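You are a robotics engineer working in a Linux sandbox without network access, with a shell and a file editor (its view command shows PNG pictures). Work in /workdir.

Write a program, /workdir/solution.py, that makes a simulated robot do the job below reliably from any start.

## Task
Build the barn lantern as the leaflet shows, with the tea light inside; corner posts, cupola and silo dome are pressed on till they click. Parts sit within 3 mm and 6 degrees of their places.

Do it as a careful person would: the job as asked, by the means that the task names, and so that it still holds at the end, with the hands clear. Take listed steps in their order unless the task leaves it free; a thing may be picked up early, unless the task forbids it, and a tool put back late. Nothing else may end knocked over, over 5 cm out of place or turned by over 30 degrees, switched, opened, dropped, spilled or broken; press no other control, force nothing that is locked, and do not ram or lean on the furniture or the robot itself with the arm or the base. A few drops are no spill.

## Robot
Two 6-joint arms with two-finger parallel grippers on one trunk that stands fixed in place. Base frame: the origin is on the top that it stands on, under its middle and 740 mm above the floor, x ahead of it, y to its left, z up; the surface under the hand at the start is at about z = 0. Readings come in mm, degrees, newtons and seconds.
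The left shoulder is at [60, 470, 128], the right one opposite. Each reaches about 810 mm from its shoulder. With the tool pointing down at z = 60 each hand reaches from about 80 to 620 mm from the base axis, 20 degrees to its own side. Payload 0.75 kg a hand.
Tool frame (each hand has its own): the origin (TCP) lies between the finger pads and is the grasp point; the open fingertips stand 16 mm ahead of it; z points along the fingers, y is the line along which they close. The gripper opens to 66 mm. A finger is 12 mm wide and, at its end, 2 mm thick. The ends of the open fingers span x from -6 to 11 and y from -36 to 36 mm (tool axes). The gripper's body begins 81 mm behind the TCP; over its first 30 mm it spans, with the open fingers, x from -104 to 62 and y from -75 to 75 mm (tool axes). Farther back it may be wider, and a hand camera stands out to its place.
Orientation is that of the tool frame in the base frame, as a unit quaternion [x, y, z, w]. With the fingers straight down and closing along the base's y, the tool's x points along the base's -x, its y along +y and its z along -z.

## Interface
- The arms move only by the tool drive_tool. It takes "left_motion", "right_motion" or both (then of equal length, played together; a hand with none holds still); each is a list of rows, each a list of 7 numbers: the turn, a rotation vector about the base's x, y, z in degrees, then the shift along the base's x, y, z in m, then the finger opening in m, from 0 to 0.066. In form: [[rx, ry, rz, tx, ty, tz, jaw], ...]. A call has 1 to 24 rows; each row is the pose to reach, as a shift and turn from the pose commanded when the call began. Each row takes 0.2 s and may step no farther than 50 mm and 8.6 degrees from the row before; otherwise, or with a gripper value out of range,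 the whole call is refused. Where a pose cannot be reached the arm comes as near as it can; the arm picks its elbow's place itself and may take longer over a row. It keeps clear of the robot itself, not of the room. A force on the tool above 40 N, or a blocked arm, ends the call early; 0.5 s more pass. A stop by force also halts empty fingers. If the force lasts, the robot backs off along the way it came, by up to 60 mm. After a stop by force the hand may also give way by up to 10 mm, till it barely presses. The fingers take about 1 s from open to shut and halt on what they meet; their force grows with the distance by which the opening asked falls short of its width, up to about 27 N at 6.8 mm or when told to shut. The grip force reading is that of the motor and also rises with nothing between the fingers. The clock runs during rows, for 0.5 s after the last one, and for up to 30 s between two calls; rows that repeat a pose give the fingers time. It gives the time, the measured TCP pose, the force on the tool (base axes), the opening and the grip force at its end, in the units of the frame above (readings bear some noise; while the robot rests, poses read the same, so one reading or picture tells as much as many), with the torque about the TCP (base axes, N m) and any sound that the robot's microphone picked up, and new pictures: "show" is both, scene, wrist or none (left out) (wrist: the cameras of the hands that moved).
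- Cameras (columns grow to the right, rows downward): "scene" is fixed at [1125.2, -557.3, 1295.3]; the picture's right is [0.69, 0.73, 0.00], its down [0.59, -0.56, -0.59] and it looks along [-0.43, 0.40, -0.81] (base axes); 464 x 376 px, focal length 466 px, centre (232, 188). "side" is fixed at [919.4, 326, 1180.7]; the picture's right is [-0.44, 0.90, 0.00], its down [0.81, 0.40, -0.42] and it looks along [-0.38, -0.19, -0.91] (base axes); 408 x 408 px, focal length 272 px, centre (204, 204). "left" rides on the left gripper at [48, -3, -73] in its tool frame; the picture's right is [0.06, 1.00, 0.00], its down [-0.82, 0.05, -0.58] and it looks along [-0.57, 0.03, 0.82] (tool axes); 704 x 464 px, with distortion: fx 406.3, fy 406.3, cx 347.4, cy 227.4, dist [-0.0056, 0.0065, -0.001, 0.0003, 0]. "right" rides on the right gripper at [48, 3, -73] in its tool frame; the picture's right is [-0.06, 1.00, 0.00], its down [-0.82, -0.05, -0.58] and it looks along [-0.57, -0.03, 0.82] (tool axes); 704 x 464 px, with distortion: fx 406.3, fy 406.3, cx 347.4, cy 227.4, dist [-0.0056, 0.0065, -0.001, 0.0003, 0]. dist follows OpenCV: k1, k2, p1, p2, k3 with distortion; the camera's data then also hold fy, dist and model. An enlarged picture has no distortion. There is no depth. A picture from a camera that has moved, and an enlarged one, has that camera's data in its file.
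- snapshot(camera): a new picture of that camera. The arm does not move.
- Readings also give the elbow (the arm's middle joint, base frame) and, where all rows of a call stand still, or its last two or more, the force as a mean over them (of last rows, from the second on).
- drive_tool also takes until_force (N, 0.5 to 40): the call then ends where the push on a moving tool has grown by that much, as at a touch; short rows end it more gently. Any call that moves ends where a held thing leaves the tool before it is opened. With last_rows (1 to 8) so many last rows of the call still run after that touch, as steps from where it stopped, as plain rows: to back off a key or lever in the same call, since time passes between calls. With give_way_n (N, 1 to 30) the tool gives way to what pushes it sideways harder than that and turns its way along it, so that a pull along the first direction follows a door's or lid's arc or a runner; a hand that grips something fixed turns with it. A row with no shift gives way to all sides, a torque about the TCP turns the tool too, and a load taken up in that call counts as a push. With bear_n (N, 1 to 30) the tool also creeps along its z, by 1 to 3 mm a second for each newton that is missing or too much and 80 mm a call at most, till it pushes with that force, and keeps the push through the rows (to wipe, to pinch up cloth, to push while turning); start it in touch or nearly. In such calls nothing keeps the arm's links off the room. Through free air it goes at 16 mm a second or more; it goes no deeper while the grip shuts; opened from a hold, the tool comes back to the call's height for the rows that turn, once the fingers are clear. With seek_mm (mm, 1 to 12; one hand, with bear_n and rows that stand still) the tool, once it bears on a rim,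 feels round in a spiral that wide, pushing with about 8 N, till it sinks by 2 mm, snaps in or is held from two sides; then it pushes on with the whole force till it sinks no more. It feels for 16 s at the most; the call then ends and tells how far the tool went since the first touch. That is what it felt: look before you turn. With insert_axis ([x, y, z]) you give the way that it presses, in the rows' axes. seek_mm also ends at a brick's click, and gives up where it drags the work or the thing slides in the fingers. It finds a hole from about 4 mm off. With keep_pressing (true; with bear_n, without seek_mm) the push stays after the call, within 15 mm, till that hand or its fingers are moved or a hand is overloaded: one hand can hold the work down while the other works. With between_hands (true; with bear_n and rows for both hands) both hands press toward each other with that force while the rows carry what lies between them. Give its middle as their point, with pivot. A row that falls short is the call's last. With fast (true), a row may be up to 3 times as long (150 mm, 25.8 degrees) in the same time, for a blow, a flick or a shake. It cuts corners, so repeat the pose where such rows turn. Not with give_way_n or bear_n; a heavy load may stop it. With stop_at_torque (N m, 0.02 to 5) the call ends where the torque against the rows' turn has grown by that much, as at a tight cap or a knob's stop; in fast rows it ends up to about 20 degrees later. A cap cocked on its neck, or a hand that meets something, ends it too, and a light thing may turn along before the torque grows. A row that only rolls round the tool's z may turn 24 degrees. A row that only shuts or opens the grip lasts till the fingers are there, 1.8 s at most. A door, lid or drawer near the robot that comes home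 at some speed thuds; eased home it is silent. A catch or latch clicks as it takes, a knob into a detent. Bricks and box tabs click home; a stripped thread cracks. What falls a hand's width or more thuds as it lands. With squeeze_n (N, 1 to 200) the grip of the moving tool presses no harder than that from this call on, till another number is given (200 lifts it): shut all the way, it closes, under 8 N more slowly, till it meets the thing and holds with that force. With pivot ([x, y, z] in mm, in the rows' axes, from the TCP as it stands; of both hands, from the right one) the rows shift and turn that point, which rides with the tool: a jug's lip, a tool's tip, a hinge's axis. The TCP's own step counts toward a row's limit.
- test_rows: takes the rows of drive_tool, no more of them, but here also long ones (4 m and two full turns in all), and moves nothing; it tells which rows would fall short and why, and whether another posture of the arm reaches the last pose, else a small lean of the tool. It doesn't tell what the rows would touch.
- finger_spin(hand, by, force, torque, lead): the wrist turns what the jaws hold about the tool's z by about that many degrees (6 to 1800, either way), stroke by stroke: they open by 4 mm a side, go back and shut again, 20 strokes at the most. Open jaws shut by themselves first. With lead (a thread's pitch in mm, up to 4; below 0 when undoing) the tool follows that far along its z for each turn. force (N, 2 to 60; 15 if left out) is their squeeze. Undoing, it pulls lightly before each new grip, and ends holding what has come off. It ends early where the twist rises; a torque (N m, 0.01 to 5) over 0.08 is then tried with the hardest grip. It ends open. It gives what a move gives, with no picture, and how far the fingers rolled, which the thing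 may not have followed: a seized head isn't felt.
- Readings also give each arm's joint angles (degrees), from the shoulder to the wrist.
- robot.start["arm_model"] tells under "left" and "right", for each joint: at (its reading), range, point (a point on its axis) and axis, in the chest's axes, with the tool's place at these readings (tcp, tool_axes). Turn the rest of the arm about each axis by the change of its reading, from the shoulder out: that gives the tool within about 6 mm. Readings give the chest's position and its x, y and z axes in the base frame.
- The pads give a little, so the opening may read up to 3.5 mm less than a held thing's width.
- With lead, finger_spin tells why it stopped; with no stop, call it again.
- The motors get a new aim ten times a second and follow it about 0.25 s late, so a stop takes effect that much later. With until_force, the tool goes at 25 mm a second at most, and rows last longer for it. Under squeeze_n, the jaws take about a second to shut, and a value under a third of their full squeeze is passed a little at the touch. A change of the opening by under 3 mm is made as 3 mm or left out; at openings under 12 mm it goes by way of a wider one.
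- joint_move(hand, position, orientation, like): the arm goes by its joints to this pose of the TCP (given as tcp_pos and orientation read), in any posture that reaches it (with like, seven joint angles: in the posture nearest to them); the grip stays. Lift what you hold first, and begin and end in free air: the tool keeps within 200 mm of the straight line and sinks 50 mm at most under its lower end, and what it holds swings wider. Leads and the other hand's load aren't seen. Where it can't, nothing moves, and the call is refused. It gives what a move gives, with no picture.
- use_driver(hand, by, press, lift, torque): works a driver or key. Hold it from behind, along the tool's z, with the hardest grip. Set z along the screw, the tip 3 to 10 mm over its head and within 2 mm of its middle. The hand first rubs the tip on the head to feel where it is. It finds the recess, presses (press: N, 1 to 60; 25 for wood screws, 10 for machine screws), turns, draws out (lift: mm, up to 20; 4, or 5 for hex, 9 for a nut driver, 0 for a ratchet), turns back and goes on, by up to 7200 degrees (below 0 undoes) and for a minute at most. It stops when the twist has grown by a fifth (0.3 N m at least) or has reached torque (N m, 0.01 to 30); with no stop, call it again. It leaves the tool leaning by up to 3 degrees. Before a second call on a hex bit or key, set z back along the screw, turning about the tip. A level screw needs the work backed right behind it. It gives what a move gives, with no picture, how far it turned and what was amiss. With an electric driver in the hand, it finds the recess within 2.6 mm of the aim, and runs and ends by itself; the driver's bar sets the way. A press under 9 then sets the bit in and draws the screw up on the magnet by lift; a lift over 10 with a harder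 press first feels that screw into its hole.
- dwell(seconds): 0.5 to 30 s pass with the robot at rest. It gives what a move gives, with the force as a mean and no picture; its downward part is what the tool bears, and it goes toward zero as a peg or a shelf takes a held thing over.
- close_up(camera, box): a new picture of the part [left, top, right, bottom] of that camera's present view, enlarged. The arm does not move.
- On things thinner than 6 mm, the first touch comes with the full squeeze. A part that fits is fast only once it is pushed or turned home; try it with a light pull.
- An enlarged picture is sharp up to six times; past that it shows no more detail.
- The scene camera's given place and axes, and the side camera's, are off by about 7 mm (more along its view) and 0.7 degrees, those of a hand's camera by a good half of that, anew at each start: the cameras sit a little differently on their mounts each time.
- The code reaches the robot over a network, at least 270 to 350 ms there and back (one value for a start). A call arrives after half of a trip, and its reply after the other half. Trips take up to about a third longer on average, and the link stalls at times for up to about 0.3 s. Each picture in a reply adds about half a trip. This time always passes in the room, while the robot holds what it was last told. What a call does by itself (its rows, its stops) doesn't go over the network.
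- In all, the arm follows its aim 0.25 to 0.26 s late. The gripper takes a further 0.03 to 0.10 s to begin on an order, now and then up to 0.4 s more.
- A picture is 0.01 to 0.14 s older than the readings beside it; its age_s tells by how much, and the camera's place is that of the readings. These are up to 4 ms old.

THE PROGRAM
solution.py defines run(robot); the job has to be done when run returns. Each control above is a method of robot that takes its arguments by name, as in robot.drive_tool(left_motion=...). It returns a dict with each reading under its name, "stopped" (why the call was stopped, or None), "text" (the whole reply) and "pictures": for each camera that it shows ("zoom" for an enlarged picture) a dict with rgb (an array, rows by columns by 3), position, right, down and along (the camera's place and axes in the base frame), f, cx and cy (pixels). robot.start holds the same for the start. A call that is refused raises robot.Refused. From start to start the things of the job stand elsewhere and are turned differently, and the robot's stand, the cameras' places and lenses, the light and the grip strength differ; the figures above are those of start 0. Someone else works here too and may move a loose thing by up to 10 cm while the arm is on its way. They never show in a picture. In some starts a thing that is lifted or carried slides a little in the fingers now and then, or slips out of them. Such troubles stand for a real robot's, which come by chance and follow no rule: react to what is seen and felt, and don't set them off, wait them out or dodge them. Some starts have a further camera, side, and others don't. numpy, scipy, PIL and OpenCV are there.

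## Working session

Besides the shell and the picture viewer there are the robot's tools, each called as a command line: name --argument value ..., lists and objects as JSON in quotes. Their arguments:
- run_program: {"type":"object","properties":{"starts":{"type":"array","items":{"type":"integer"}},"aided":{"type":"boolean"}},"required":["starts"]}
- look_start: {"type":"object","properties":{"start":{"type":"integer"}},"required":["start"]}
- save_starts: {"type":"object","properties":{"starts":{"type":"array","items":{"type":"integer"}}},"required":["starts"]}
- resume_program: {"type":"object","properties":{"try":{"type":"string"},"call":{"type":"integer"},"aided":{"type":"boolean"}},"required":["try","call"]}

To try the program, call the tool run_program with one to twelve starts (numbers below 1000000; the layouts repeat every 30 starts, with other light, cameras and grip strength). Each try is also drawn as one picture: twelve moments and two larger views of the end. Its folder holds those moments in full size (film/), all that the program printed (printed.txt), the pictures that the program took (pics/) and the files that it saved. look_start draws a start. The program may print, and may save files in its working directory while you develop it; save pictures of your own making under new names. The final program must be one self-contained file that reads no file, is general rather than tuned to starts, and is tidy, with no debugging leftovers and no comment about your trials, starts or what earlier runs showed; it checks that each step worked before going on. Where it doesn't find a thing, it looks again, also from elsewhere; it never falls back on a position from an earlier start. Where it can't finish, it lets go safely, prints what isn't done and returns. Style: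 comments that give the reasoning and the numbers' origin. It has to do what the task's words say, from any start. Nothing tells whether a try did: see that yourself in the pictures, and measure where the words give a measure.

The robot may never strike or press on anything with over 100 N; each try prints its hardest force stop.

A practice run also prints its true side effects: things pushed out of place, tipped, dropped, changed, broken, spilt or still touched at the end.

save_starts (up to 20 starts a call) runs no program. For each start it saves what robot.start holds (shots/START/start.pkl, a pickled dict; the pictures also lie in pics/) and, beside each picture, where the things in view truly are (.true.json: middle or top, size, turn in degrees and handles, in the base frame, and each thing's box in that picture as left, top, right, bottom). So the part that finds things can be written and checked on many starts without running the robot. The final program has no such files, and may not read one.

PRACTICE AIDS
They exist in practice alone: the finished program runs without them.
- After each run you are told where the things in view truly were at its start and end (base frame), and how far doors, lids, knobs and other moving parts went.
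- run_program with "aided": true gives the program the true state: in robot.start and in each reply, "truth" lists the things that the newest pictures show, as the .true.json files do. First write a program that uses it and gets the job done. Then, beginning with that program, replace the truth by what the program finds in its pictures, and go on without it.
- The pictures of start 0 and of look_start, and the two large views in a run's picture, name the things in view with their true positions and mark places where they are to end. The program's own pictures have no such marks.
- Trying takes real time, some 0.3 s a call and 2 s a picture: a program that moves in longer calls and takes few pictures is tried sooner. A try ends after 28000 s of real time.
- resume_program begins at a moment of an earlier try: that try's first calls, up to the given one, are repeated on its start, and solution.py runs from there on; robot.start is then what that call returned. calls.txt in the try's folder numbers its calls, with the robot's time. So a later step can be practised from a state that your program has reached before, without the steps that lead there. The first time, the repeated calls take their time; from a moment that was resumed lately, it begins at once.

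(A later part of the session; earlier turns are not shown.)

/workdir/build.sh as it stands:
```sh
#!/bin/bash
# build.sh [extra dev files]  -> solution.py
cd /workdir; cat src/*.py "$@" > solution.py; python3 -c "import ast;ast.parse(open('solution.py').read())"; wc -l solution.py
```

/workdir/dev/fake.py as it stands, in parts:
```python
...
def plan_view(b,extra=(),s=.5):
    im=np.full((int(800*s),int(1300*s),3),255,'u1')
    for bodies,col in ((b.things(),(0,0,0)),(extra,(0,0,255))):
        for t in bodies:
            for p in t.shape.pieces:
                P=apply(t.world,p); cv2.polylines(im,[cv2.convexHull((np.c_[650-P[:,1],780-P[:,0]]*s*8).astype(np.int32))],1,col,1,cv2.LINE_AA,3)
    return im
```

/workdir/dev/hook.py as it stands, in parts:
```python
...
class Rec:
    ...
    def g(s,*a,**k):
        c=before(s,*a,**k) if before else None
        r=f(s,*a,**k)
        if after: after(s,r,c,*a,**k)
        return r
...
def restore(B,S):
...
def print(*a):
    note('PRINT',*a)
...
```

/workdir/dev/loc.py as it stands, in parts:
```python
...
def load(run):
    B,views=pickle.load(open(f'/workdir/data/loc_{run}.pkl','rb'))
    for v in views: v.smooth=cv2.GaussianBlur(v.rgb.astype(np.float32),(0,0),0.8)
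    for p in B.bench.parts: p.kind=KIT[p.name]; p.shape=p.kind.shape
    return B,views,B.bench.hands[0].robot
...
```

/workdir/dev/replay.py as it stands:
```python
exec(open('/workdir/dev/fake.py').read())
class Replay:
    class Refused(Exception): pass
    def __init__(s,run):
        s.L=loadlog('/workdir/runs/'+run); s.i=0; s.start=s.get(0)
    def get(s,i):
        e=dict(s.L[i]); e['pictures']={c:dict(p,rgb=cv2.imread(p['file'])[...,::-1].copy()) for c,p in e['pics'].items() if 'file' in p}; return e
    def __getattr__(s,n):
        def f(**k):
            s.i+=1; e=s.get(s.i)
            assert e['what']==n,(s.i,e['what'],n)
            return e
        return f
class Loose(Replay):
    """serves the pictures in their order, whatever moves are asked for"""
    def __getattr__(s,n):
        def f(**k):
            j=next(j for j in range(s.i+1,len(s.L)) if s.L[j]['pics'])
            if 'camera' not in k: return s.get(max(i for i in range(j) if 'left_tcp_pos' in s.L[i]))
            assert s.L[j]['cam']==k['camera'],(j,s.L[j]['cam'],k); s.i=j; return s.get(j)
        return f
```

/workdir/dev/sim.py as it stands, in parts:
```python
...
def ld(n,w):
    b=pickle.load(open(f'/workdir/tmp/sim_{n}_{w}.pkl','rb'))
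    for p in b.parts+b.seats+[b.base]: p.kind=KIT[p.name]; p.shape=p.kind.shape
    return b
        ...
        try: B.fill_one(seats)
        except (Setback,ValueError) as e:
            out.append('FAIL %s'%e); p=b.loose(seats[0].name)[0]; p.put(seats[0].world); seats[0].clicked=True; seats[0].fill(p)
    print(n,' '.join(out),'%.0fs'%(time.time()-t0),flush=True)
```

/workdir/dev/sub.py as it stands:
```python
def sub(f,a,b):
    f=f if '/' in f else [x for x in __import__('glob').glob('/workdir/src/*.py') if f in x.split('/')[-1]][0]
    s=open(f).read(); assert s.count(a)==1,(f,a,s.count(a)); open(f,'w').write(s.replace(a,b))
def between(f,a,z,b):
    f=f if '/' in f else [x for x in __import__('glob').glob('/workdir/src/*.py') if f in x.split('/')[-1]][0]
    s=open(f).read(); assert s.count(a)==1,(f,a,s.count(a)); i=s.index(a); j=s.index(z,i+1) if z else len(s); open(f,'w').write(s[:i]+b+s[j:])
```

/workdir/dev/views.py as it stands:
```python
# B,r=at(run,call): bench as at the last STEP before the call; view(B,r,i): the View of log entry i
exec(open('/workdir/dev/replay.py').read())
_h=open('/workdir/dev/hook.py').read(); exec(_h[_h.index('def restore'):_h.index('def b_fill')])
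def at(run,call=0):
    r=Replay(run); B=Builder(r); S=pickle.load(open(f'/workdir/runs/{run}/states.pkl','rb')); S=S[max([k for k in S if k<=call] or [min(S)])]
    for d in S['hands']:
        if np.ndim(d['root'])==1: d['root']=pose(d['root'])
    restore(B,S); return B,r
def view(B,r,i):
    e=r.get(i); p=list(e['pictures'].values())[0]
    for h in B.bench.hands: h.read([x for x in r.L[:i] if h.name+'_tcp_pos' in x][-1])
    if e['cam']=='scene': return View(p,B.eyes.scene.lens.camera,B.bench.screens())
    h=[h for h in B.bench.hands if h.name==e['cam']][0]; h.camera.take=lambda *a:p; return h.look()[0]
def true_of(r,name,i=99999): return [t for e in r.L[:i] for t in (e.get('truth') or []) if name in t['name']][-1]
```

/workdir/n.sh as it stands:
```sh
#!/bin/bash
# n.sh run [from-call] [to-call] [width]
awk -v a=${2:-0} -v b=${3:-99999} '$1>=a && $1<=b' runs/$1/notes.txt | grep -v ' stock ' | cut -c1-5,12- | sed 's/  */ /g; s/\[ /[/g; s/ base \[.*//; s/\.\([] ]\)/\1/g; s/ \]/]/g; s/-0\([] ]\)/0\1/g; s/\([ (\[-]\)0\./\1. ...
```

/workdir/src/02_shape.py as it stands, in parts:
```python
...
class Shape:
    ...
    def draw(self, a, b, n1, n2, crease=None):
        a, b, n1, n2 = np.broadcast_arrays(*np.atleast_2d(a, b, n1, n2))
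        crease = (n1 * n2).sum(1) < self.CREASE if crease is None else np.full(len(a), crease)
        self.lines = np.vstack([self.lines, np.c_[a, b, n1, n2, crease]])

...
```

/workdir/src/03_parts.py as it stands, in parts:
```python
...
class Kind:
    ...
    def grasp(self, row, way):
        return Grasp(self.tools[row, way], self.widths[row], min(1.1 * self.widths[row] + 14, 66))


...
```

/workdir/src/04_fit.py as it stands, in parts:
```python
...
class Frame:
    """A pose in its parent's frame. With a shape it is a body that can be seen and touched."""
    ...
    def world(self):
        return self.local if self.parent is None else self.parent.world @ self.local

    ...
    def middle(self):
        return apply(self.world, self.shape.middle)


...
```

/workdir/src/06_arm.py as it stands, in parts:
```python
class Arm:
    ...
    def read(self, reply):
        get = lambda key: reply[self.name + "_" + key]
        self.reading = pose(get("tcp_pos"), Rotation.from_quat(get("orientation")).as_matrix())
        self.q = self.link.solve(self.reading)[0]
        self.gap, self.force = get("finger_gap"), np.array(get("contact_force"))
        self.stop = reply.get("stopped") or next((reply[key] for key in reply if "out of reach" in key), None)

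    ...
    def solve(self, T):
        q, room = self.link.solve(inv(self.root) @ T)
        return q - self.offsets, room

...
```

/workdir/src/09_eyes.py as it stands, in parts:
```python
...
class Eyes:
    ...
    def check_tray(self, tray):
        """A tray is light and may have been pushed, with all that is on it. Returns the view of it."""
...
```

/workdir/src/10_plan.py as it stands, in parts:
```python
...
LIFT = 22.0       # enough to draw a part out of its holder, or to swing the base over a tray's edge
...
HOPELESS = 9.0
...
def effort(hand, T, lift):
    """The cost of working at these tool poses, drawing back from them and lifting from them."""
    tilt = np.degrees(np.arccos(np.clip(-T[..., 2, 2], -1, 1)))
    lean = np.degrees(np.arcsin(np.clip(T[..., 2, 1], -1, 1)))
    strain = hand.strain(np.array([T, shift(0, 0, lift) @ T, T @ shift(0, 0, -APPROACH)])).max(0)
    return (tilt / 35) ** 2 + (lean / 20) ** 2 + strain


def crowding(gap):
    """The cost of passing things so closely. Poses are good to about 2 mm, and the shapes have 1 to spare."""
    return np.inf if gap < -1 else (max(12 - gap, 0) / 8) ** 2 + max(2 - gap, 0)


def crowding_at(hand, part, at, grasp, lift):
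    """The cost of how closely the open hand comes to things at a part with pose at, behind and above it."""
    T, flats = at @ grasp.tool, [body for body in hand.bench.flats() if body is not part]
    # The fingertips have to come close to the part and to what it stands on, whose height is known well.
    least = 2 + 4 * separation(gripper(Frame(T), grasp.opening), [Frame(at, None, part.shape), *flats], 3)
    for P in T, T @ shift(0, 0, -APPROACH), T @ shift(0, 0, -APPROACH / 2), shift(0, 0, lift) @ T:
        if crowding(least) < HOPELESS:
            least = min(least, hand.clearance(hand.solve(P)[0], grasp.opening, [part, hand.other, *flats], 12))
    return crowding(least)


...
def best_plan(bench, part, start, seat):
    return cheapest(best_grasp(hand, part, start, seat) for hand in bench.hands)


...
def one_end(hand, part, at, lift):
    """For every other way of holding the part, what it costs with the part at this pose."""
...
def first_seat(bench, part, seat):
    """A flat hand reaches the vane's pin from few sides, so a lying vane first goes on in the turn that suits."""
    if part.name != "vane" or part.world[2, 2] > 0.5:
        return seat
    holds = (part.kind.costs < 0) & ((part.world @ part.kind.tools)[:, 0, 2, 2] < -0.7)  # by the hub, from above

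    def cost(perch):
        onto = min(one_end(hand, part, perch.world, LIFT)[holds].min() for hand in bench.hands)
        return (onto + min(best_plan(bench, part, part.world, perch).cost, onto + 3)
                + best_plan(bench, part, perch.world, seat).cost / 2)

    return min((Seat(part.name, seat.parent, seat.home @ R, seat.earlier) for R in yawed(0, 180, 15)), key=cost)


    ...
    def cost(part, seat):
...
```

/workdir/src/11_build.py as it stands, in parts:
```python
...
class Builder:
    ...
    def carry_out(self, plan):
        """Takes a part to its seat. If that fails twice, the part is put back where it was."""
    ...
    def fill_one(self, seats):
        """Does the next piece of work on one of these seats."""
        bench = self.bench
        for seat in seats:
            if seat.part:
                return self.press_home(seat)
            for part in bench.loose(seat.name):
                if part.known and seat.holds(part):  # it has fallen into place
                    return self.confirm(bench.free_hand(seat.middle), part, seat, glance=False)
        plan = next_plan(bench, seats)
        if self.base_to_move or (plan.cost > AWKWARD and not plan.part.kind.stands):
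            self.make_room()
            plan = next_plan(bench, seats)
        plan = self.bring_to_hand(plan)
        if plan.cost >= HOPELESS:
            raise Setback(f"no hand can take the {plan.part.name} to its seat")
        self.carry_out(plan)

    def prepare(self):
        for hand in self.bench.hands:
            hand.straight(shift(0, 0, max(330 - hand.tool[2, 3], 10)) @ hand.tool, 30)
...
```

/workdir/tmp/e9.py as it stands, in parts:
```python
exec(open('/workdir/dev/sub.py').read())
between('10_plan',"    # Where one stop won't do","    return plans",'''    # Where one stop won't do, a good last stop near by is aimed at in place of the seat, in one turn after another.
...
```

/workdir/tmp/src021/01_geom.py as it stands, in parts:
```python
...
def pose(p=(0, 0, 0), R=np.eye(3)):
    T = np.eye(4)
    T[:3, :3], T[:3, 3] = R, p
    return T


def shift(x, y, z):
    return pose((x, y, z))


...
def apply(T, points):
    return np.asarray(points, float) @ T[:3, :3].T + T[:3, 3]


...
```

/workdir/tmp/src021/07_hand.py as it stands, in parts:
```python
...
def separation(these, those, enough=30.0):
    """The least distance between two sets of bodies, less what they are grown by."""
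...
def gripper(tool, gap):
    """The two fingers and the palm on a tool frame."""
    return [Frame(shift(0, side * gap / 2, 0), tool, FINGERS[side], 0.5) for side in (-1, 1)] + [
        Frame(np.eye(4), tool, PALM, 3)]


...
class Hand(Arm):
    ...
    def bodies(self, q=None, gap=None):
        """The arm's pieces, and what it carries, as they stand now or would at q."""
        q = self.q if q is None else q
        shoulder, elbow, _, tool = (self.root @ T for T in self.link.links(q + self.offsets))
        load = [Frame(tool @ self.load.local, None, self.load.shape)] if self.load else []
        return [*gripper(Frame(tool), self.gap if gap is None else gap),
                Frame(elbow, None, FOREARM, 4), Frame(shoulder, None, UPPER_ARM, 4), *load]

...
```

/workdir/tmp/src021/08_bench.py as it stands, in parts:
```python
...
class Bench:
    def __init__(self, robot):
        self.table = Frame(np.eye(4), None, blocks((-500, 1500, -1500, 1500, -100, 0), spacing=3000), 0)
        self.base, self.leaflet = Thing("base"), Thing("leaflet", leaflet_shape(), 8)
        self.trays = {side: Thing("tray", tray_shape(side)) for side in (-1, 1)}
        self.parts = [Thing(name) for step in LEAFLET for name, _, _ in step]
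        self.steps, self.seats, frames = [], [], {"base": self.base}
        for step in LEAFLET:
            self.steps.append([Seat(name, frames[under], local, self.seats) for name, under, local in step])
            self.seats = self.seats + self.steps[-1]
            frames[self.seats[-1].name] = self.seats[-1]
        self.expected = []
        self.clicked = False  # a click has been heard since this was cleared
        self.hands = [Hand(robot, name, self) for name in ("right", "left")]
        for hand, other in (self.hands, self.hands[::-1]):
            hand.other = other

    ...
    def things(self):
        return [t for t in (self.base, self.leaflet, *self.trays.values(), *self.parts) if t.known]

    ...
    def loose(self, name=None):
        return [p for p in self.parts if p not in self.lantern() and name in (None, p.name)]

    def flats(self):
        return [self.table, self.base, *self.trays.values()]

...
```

```bash
cd /workdir; for i in $(seq 56); do pgrep -f dev/sim.py >/dev/null || break; sleep 10; done; cat tmp/a.log tmp/b.log | sed 's/\/w[0-9]*//g'
```

```text
0 [tea  rR->388,36,79] (vane:l5.7/28>70 PERCH-105) 74s
1 [tea  l->393,-31,94] (tea :r1.8/19>0) (cupo:l2.6/2>2) FAIL no hand can take the vane to its seat 84s
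2 [tea  L->407,69,77] (cupo:l2.8/2>3) (vane:l5.5/7>7) (vane:l5.5/28>70 PERCH-105) 90s
3 [tea  l->354,22,98] (vane:l5.7/8>8) (vane:l5.7/23>75 PERCH45) 76s
4 [tea  r->424,-61,-114] [side r->384,-61,81] (vane:l5.7/28>70 PERCH-105) 197s
5 [tea  L->374,36,80] (cupo:l2.6/2>3) (vane:l5.7/2>2) (vane:l5.7/23>75 PERCH60) 87s
7 [tea  L->420,-20,93] (vane:l6.2/23>75 PERCH-105) 61s
8 [tea  L->376,100,88] FAIL no hand can take the tea light to its seat (cupo:l2.7/1>2) (vane:l5.2/2>2) (vane:l5.2/28>70 PERCH-135) 101s
9 [tea  R->360,15,82] FAIL no hand can take the vane to its seat 61s
10 [tea  lR->408,56,80] FAIL expected a matrix (2-D array), got a 1 array FAIL no hand can take the vane to its seat 43s
11 [tea  R->397,16,83] (cupo:l2.6/3>2) FAIL no hand can take the vane to its seat 53s
12 [tea  L->364,-3,97] FAIL expected a matrix (2-D array), got a 1 array 36s
13 [tea  L->429,22,24] (tea :r2.3/10>10) [post l->389,22,99] (cupo:l2.9/2>3) FAIL no hand can take the vane to its seat 94s
14 [tea  r->419,-57,-104] [side r->419,-57,76] (vane:l5.9/28>70 PERCH90) 174s
15 [tea  l->417,131,-26] side:l5.5/45>45 [rear l->417,101,49] (vane:l5.4/28>70 PERCH-90) 225s
17 [tea  r->385,-30,74] (cupo:l3.0/2>3) (vane:l5.9/28>70 PERCH75) 68s
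18 [tea  L->359,77,94] (cupo:l3.2/8>7) (vane:l5.4/28>70 PERCH-135) 82s
19 [tea  l->440,18,17] [side l->440,68,62] FAIL no hand can take the vane to its seat 164s
```

```bash
cd /workdir && cat > tmp/a.py <<'E'
import sys; sys.argv=sys.argv[:1]
exec(open('/workdir/dev/sim.py').read())
ims=[]
def why(h,part,at,g):
    T=at@g.tool; b=h.bench; o=[]
    s=separation(gripper(Frame(T),g.opening),[Frame(at,None,part.shape)],3); f=separation(gripper(Frame(T),g.opening),b.flats(),3)
    m=min((separation([x],[t],12),i,getattr(t,'name','')) for P in (T,T@shift(0,0,-45),shift(0,0,22)@T) for i,x in enumerate(h.bodies(h.solve(P)[0],g.opening)) for t in b.things() if t is not part and t not in b.flats())
    return 'self%.1f flat%.1f %.0f:%s%d'%(s,f,m[0],m[2][:4],m[1]),min(2+4*s,2+4*f,m[0])
for n,w in ((1,'vane1'),(9,'vane1'),(11,'vane1'),(13,'vane1'),(19,'vane1'),(8,'tea1')):
    b=ld(n,w); part=b.loose('vane' if w[0]=='v' else 'tea light')[0]; k=part.kind
    if n==8: b.base.local=ld(8,'post4').base.local
    print(n,part.middle.round(),part.world[:3,2].round(2))
    for h in b.hands:
        E=effort(h,part.world@k.tools,LIFT); R=[(why(h,part,part.world,k.grasp(r,j)),k.widths[r],k.slants[r],E[r,j]) for r,j in zip(*np.nonzero(E<4)) if (k.costs[r]<0 or n==8 and k.slants[r]%10==0)]
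        R.sort(key=lambda x:-x[0][1]); print('  ',h.name,len(R),*['| w%d s%d e%.1f %s'%(r[1],r[2],r[3],r[0][0]) for r in R[:3]])
    ims.append(plan_view(b,[part],.8)[150:550,150:750])
cv2.imwrite('tmp/m.jpg',np.vstack([np.hstack(ims[:3]),np.hstack(ims[3:])]))
E
OMP_NUM_THREADS=1 python3 tmp/a.py
```

```text
1 [352. 108.   5.] [-0.87 -0.46 -0.14]
   right 16 | w10 s-55 e1.6 self-1.0 flat-0.1 -45:leaf3 | w10 s-65 e0.9 self-0.1 flat0.3 -49:leaf3 | w10 s-60 e1.2 self-0.3 flat0.1 -51:leaf3
   left 44 | w10 s-100 e0.0 self2.2 flat2.3 12:cupo0 | w10 s-95 e0.0 self2.0 flat2.2 12:cupo0 | w10 s-105 e0.0 self2.1 flat1.9 12:cupo0
9 [333. 326.   5.] [ 0.5   0.85 -0.14]
   right 0
   left 46 | w10 s105 e0.0 self1.8 flat1.9 12:cupo0 | w10 s110 e0.1 self2.0 flat1.5 12:cupo0 | w10 s100 e0.0 self1.5 flat2.3 7:silo2
11 [431. 193.  13.] [ 0.79 -0.59 -0.14]
   right 0
   left 12 | w10 s105 e0.0 self1.8 flat2.1 12:cupo0 | w10 s110 e0.1 self2.0 flat1.7 12:cupo0 | w10 s100 e0.0 self1.5 flat2.5 12:cupo0
13 [288. 364.   5.] [ 0.65 -0.75 -0.14]
   right 0
   left 33 | w10 s-100 e0.0 self2.2 flat2.3 12:cupo0 | w10 s-95 e0.0 self2.0 flat2.2 12:cupo0 | w10 s-105 e0.0 self2.1 flat1.9 12:cupo0
19 [366. 181.   5.] [ 0.79 -0.6  -0.14]
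   right 0
   left 20 | w10 s105 e0.0 self1.8 flat-0.8 12:cupo0 | w10 s-105 e1.0 self2.1 flat-0.8 12:cupo0 | w10 s100 e0.0 self1.5 flat-1.0 12:roof2
8 [571. -38.  27.] [0. 0. 1.]
   right 131 | w8 s50 e2.2 self0.9 flat3.0 -2:side1 | w38 s30 e0.7 self3.0 flat3.0 -3:side1 | w38 s30 e0.7 self3.0 flat3.0 -3:side1
   left 54 | w8 s60 e3.4 self0.8 flat3.0 1:side0 | w8 s-50 e2.1 self0.9 flat3.0 -0:side1 | w8 s50 e2.1 self0.9 flat3.0 -0:side0
```

View /workdir/tmp/m.jpg

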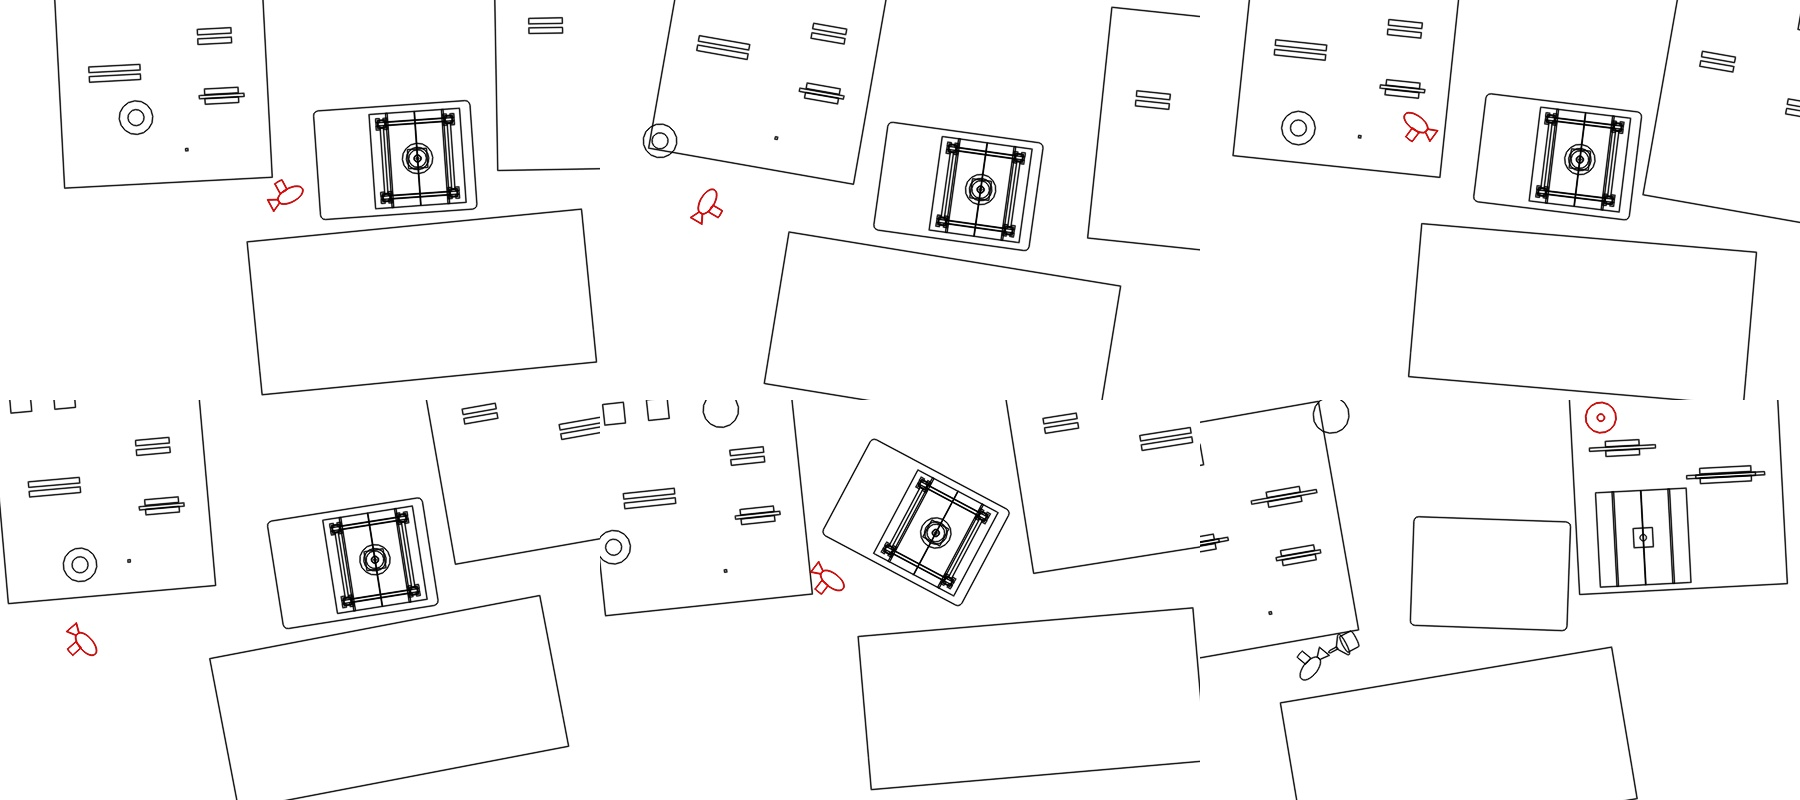

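```bash
cd /workdir && python3 - <<'E'
exec(open('dev/sub.py').read())
between('10','    def cost(perch):','    return min((Seat','''    def cost(perch):
        in_two = min(max(taking[hand], 0) + one_end(hand, part, perch.world, LIFT)[holds].min() for hand in bench.hands)
        return (min(best_plan(bench, part, part.world, perch).cost, in_two + 3)
                + best_plan(bench, part, perch.world, seat).cost / 2)

''')
sub('10','''# by the hub, from above
''','''# by the hub, from above
    taking = {hand: one_end(hand, part, part.world, LIFT).min() for hand in bench.hands}
''')
sub('10','''        return (min(best_plan(bench, part, part.world, perch).cost, in_two + 3)
''','''        return (in_two + min(best_plan(bench, part, part.world, perch).cost, in_two + 3)
''')
sub('10','''        if crowding(least) < HOPELESS:
''','''        if crowding(least + hand.bench.daring) < HOPELESS:
''')
sub('10','''    return crowding(least)
''','''    return crowding(least + hand.bench.daring)
''')
sub('08','''        self.expected = []
''','''        self.expected = []
        self.daring = 0.0     # by so many mm plans may pass things more closely than usual
''')
sub('11','''        if plan.cost >= HOPELESS:
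''','''        if plan.cost >= HOPELESS:
            bench.daring = min(bench.daring + 1.5, 4.5)  # the hand's shapes are generous, and all things give a little
''')
sub('11','''        self.carry_out(plan)

    def prepare''','''        self.carry_out(plan)
        bench.daring = 0.0

    def prepare''')
sub('dev/sim.py','''        except (Setback,ValueError) as e:
''','''        except (Setback,ValueError) as e:
            if 0<b.daring and out.count('dare')<3: out.append('dare'); continue
            b.daring=0
''')
E
export OMP_NUM_THREADS=1 LIE=vane TH=4; (python3 dev/sim.py 1 9 8 > tmp/a.log 2>&1 &) ; timeout 570 python3 dev/sim.py 11 13 19 > tmp/b.log 2>&1; cat tmp/a.log tmp/b.log
```

```text
1 [tea  l->393,-31,94] (tea :r1.8/w38/19>0) (cupo:l2.6/w28/2>2) (vane:l5.8/w10/13>13) (vane:l5.8/w10/28>70 PERCH60) 95s
9 [tea  R->360,15,82] (vane:l5.6/w10/7>7) (vane:l5.6/w10/28>70 PERCH-105) 76s
8 [tea  L->376,100,88] dare tea :r6.7/w38/25>25 (cupo:l2.7/w28/1>2) (vane:l5.2/w10/2>2) (vane:l5.2/w10/28>70 PERCH-135) 106s
11 [tea  R->397,16,83] (cupo:l2.6/w28/3>2) (vane:l5.7/w10/2>2) (vane:l5.7/w10/23>75 PERCH60) 68s
13 [tea  L->429,22,24] (tea :r2.3/w38/10>10) [post l->389,22,99] (cupo:l2.9/w28/2>3) (vane:l5.6/w10/8>8) (vane:l5.6/w10/28>70 PERCH-120) (vane:l1.3/w4/20>20) 112s
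19 [tea  l->440,18,17] [side l->440,68,62] dare (vane:l5.8/w10/7>7) (vane:l5.0/w10/28>70 PERCH-75) 180s
```

```bash
cd /workdir && cat > tmp/a.py <<'E'
exec(open('/workdir/dev/views.py').read())
_s=search; M=[]
def search(*a,**k):
    M.append(_s(*a,**k)); return M[-1]
for run in ('021_start16','021_start14','021_start13','021_start1','021_start4'):
    r=Replay(run); out=[]; t=time.process_time()
    for n,S in list(pickle.load(open(f'/workdir/runs/{run}/states.pkl','rb')).items())[1::3]:
        if r.L[n+1]['cam']!='scene' or r.L[n+2]['cam']!='scene': continue
        B=Builder(r); restore(B,S); r.i=n
        for tray in B.bench.trays.values():
            T=tray.world; B.eyes.check_tray(tray); m=M[-1][0]; out.append('%.2f/%.0f%s'%(m.agreement,np.abs(apply(m.pose-T,tray.shape.corners)).max(),'*'*(T is not tray.world)))
    print(run,*out,'%.1fs'%((time.process_time()-t)/len(out)))
E
OMP_NUM_THREADS=1 python3 tmp/a.py; ./build.sh dev/hook.py
```

```text
021_start16 0.93/1 0.92/11* 0.94/1 0.92/2 0.94/1 0.90/1 0.94/1 0.93/1 0.94/1 0.94/2 0.94/1 0.94/10* 0.94/1 0.92/11* 0.1s
021_start14 0.96/2 0.92/1 0.95/2 0.93/1 0.96/1 0.92/6* 0.94/2 0.93/7* 0.1s
021_start13 0.95/1 0.93/2 0.95/1 0.94/2 0.95/1 0.94/2 0.95/2 0.92/2 0.96/2 0.92/2 0.93/1 0.93/2 0.1s
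021_start1 0.95/2 0.94/2 0.96/2 0.94/2 0.93/1 0.93/1 0.96/2 0.95/2 0.97/2 0.94/2 0.97/2 0.93/2 0.1s
021_start4 0.94/1 0.93/1 0.95/1 0.94/1 0.95/1 0.93/1 0.95/2 0.94/1 0.94/1 0.94/1 0.1s
2340 solution.py
```

```bash
cd /workdir && cat > tmp/a.py <<'E'
exec(open('/workdir/dev/views.py').read())
_s=search; M=[]
def search(*a,**k):
    M.append(_s(*a,**k)); return M[-1]
ims=[]
for run in ('021_start16','021_start14','021_start13','021_start1','021_start4','021_start6','021_start15','021_start19','020_start7','020_start8','020_start12','020_start3'):
    r=Replay(run); out=[]; f0=None
    for n,S in list(pickle.load(open(f'/workdir/runs/{run}/states.pkl','rb')).items()):
        if r.L[n+1]['cam']!='scene' or r.L[n+2]['cam']!='scene': continue
        for d in S['hands']:
            if np.ndim(d['root'])==1: d['root']=pose(d['root'])
        B=Builder(r); restore(B,S); r.i=n
        for s,tray in B.bench.trays.items():
            T=tray.world; v=B.eyes.check_tray(tray); m=M[-1][0]
            f=np.array(true_of(r,'fence',n+3)['centre']); f0=f if f0 is None else f0
            if T is not tray.world:
                out.append('%d/%d:%.2f/%.0f(%.0f)'%(n,s,m.agreement,np.abs(apply(m.pose-T,tray.shape.corners)).max(),np.linalg.norm(f-f0)))
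                if len(out)==1: ims.append(draw(v,[tray],B.bench.things(),1.5))
    print(run,*out[:5])
cv2.imwrite('tmp/m.jpg',np.hstack(ims[:2]))
E
OMP_NUM_THREADS=1 python3 tmp/a.py
```

```text
021_start16 338/1:0.92/11(0) 451/1:0.94/9(0) 1049/1:0.94/9(12) 1155/1:0.94/10(12) 1196/1:0.96/10(13)
021_start14 634/1:0.92/6(6) 702/1:0.92/6(6) 716/1:0.92/6(6) 809/1:0.93/7(6) 870/1:0.91/7(6)
021_start13
021_start1
021_start4
021_start6 359/-1:0.94/6(1) 480/-1:0.96/5(1) 1107/-1:0.95/8(2) 1185/-1:0.92/6(2) 1226/-1:0.93/6(2)
021_start15
021_start19
020_start7
020_start8
020_start12
020_start3
```

```bash
cd /workdir && ./n.sh 021_start16 100 340 170 | grep -v sink | sed 's/ tilt [0-9]*\/[0-9a-zA-Z]*//' | head -30; python3 - <<'E'
import pickle,numpy as np
for run,names in (('021_start16',('fence','rear wall')),('021_start6',('door wall',))):
  L=pickle.load(open(f'/workdir/runs/{run}/log.pkl','rb')); last={}
  for e in L[:700]:
    for t in e.get('truth') or []:
        if any(w in t['name'] for w in names):
            c=np.r_[t['centre'][:2],t['yaw']]
            if t['name'] not in last or np.abs(c-last[t['name']]).max()>1: print(run[9:],e['n'],t['name'][5:],c,end='; '); last[t['name']]=c
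E
```

```text
 106 gauge dome ag .86 v4 t1 chg [1.9 1.1 .4 -6.6 12.1 1.9] err [-.3 -.5 0]
 113 gauge cupola FAILED ag .43 v4 t1 chg [0 0 0 0 0 0] err [-3.6 -1.4 1.2]
 113 SEEK cupola
 124 locate cupola .80 [389 306 22] err [-3.8 -1 -.2]
 131 gauge cupola FAILED ag .54 v4 t1 chg [0 0 0 0 0 0] err [-3.8 -1 -.2]
 131 locate cupola .71 [377 303 17] err [-16.3 -4.4 -4.7]
 138 gauge cupola FAILED ag .44 v4 t1 chg [0 0 0 0 0 0] err [-16.3 -4.4 -4.7]
 138 locate cupola .00 [377 303 17] err [-16.3 -4.4 -4.7]
 166 locate cupola .90 [393 307 22] err [-.5 .2 .4]
 173 gauge cupola ag .95 v4 t1 chg [0 .2 -.4 -1.2 2.3 -.1] err [-.5 .4 .1]
 173 STEP tea light 1
 181 base at [581 93 7] -82 chg [.1 .4 0 0 0 -.1] err [-.8 -.5 .1]
 191 picked base gap 48.00 off [1.8 -1.5 1.5]
 204 base at [480 79 7] 1 chg [.2 -3.1 1.2 -.1 0 -6.9] err [-.5 -.5 .1]
 212 base at [479 79 7] 1 chg [-.1 0 0 0 0 0] err [-.6 -.5 .1]
 226 picked base gap 23.40 off [.3 0 1.5]
 239 base at [398 71 7] 82 chg [-1 1.6 2.3 -.3 .2 -1.1] err [-1.2 .7 .1]
 247 gauge tea light ag .94 v4 t1 chg [-.2 -.7 .2 0 .6 2.8] err [-.4 -.4 0]
 247 CARRY tea light right cost 1.66 slant 0 from [567 -204 27] to [280 -350 18] DETOUR
 255 picked tea light gap 35.40 off [0 0 4]
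 267 gauge tea light ag .91 v6 t1 chg [-.1 .2 .6 .2 .1 1.5] err [-.5 -1.3 .6] seat [.4 -.6 21.1 -.2 -.2 0]
 270 gauge tea light ag .88 v2 t1 chg [-.7 0 .5 -.1 -.2 1.6] err [-1.6 0 .3] seat [.8 .8 11.8 .3 .1 0]
 281 gauge tea light ag .85 v2 t1 chg [-.4 -.1 -.3 .3 -.5 1.4] err [-.7 .6 -.5] seat [.6 .5 0 .4 -.3 0]
 292 gauge tea light ag .92 v4 t1 chg [1.2 -1.2 .6 -.5 .3 5.4] err [.3 -.6 .1]
 292 CARRY tea light right cost .76 slant 15 from [281 -351 19] to [394 43 25] 
 301 picked tea light gap 35.00 off [.6 -.5 1]
 314 gauge tea light ag .94 v6 t1 chg [.5 -.1 -.9 -.1 -.4 .3] err [-.5 .3 .3] seat [1.4 .3 21.5 0 .3 0]
 317 gauge tea light ag .94 v2 t1 chg [1.1 -.5 -.1 -.2 .2 -.4] err [-1.7 .8 .5] seat [1.8 1.4 12.7 -.2 -.2 0]
 331 gauge tea light ag .92 v2 t1 chg [.1 -.2 -.2 .2 -1.1 -.1] err [-1.1 1.1 .9] seat [.3 -.4 .1 .1 1 0]
 338 gauge tea light ag .91 v4 t1 chg [.3 -.4 -.3 -.2 -.5 2.5] err [-.8 -.2 .5] seat [.1 -.7 -.3 -.6 1 0]
16 0 rear wall [479. 412.  94.]; 16 0 t fence [453. 278.  94.]; 6 0 door wall [ 365. -446.   87.]; 
```

```bash
cd /workdir && ls && wc -l src/*.py solution.py && ls runs
```

```text
build.sh
data
dev
mont.py
n.sh
pics
runs
shots
solution.py
src
start0
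tmp
    74 src/01_geom.py
   148 src/02_shape.py
   251 src/03_parts.py
   314 src/04_fit.py
    66 src/05_kin.py
   101 src/06_arm.py
   198 src/07_hand.py
   124 src/08_bench.py
   367 src/09_eyes.py
   300 src/10_plan.py
   272 src/11_build.py
    13 src/12_job.py
  2340 solution.py
  4568 total
002_start0
003_start0
004_start0
005_start0
006_start0
006_start11
007_start0
008_start0
009_start0
010_start0
011_start0
012_start0
013_start0
014_start16
015_start0
015_start1
015_start2
016_start0
016_start1
016_start2
017_start0
017_start2
018_start0
018_start1
018_start2
018_start3
018_start5
018_start7
019_start1
019_start10
019_start11
019_start12
019_start13
019_start2
019_start3
019_start4
019_start6
019_start7
019_start8
019_start9
020_start12
020_start3
020_start4
020_start6
020_start7
020_start8
021_start1
021_start13
021_start14
021_start15
021_start16
021_start19
021_start4
021_start6
```

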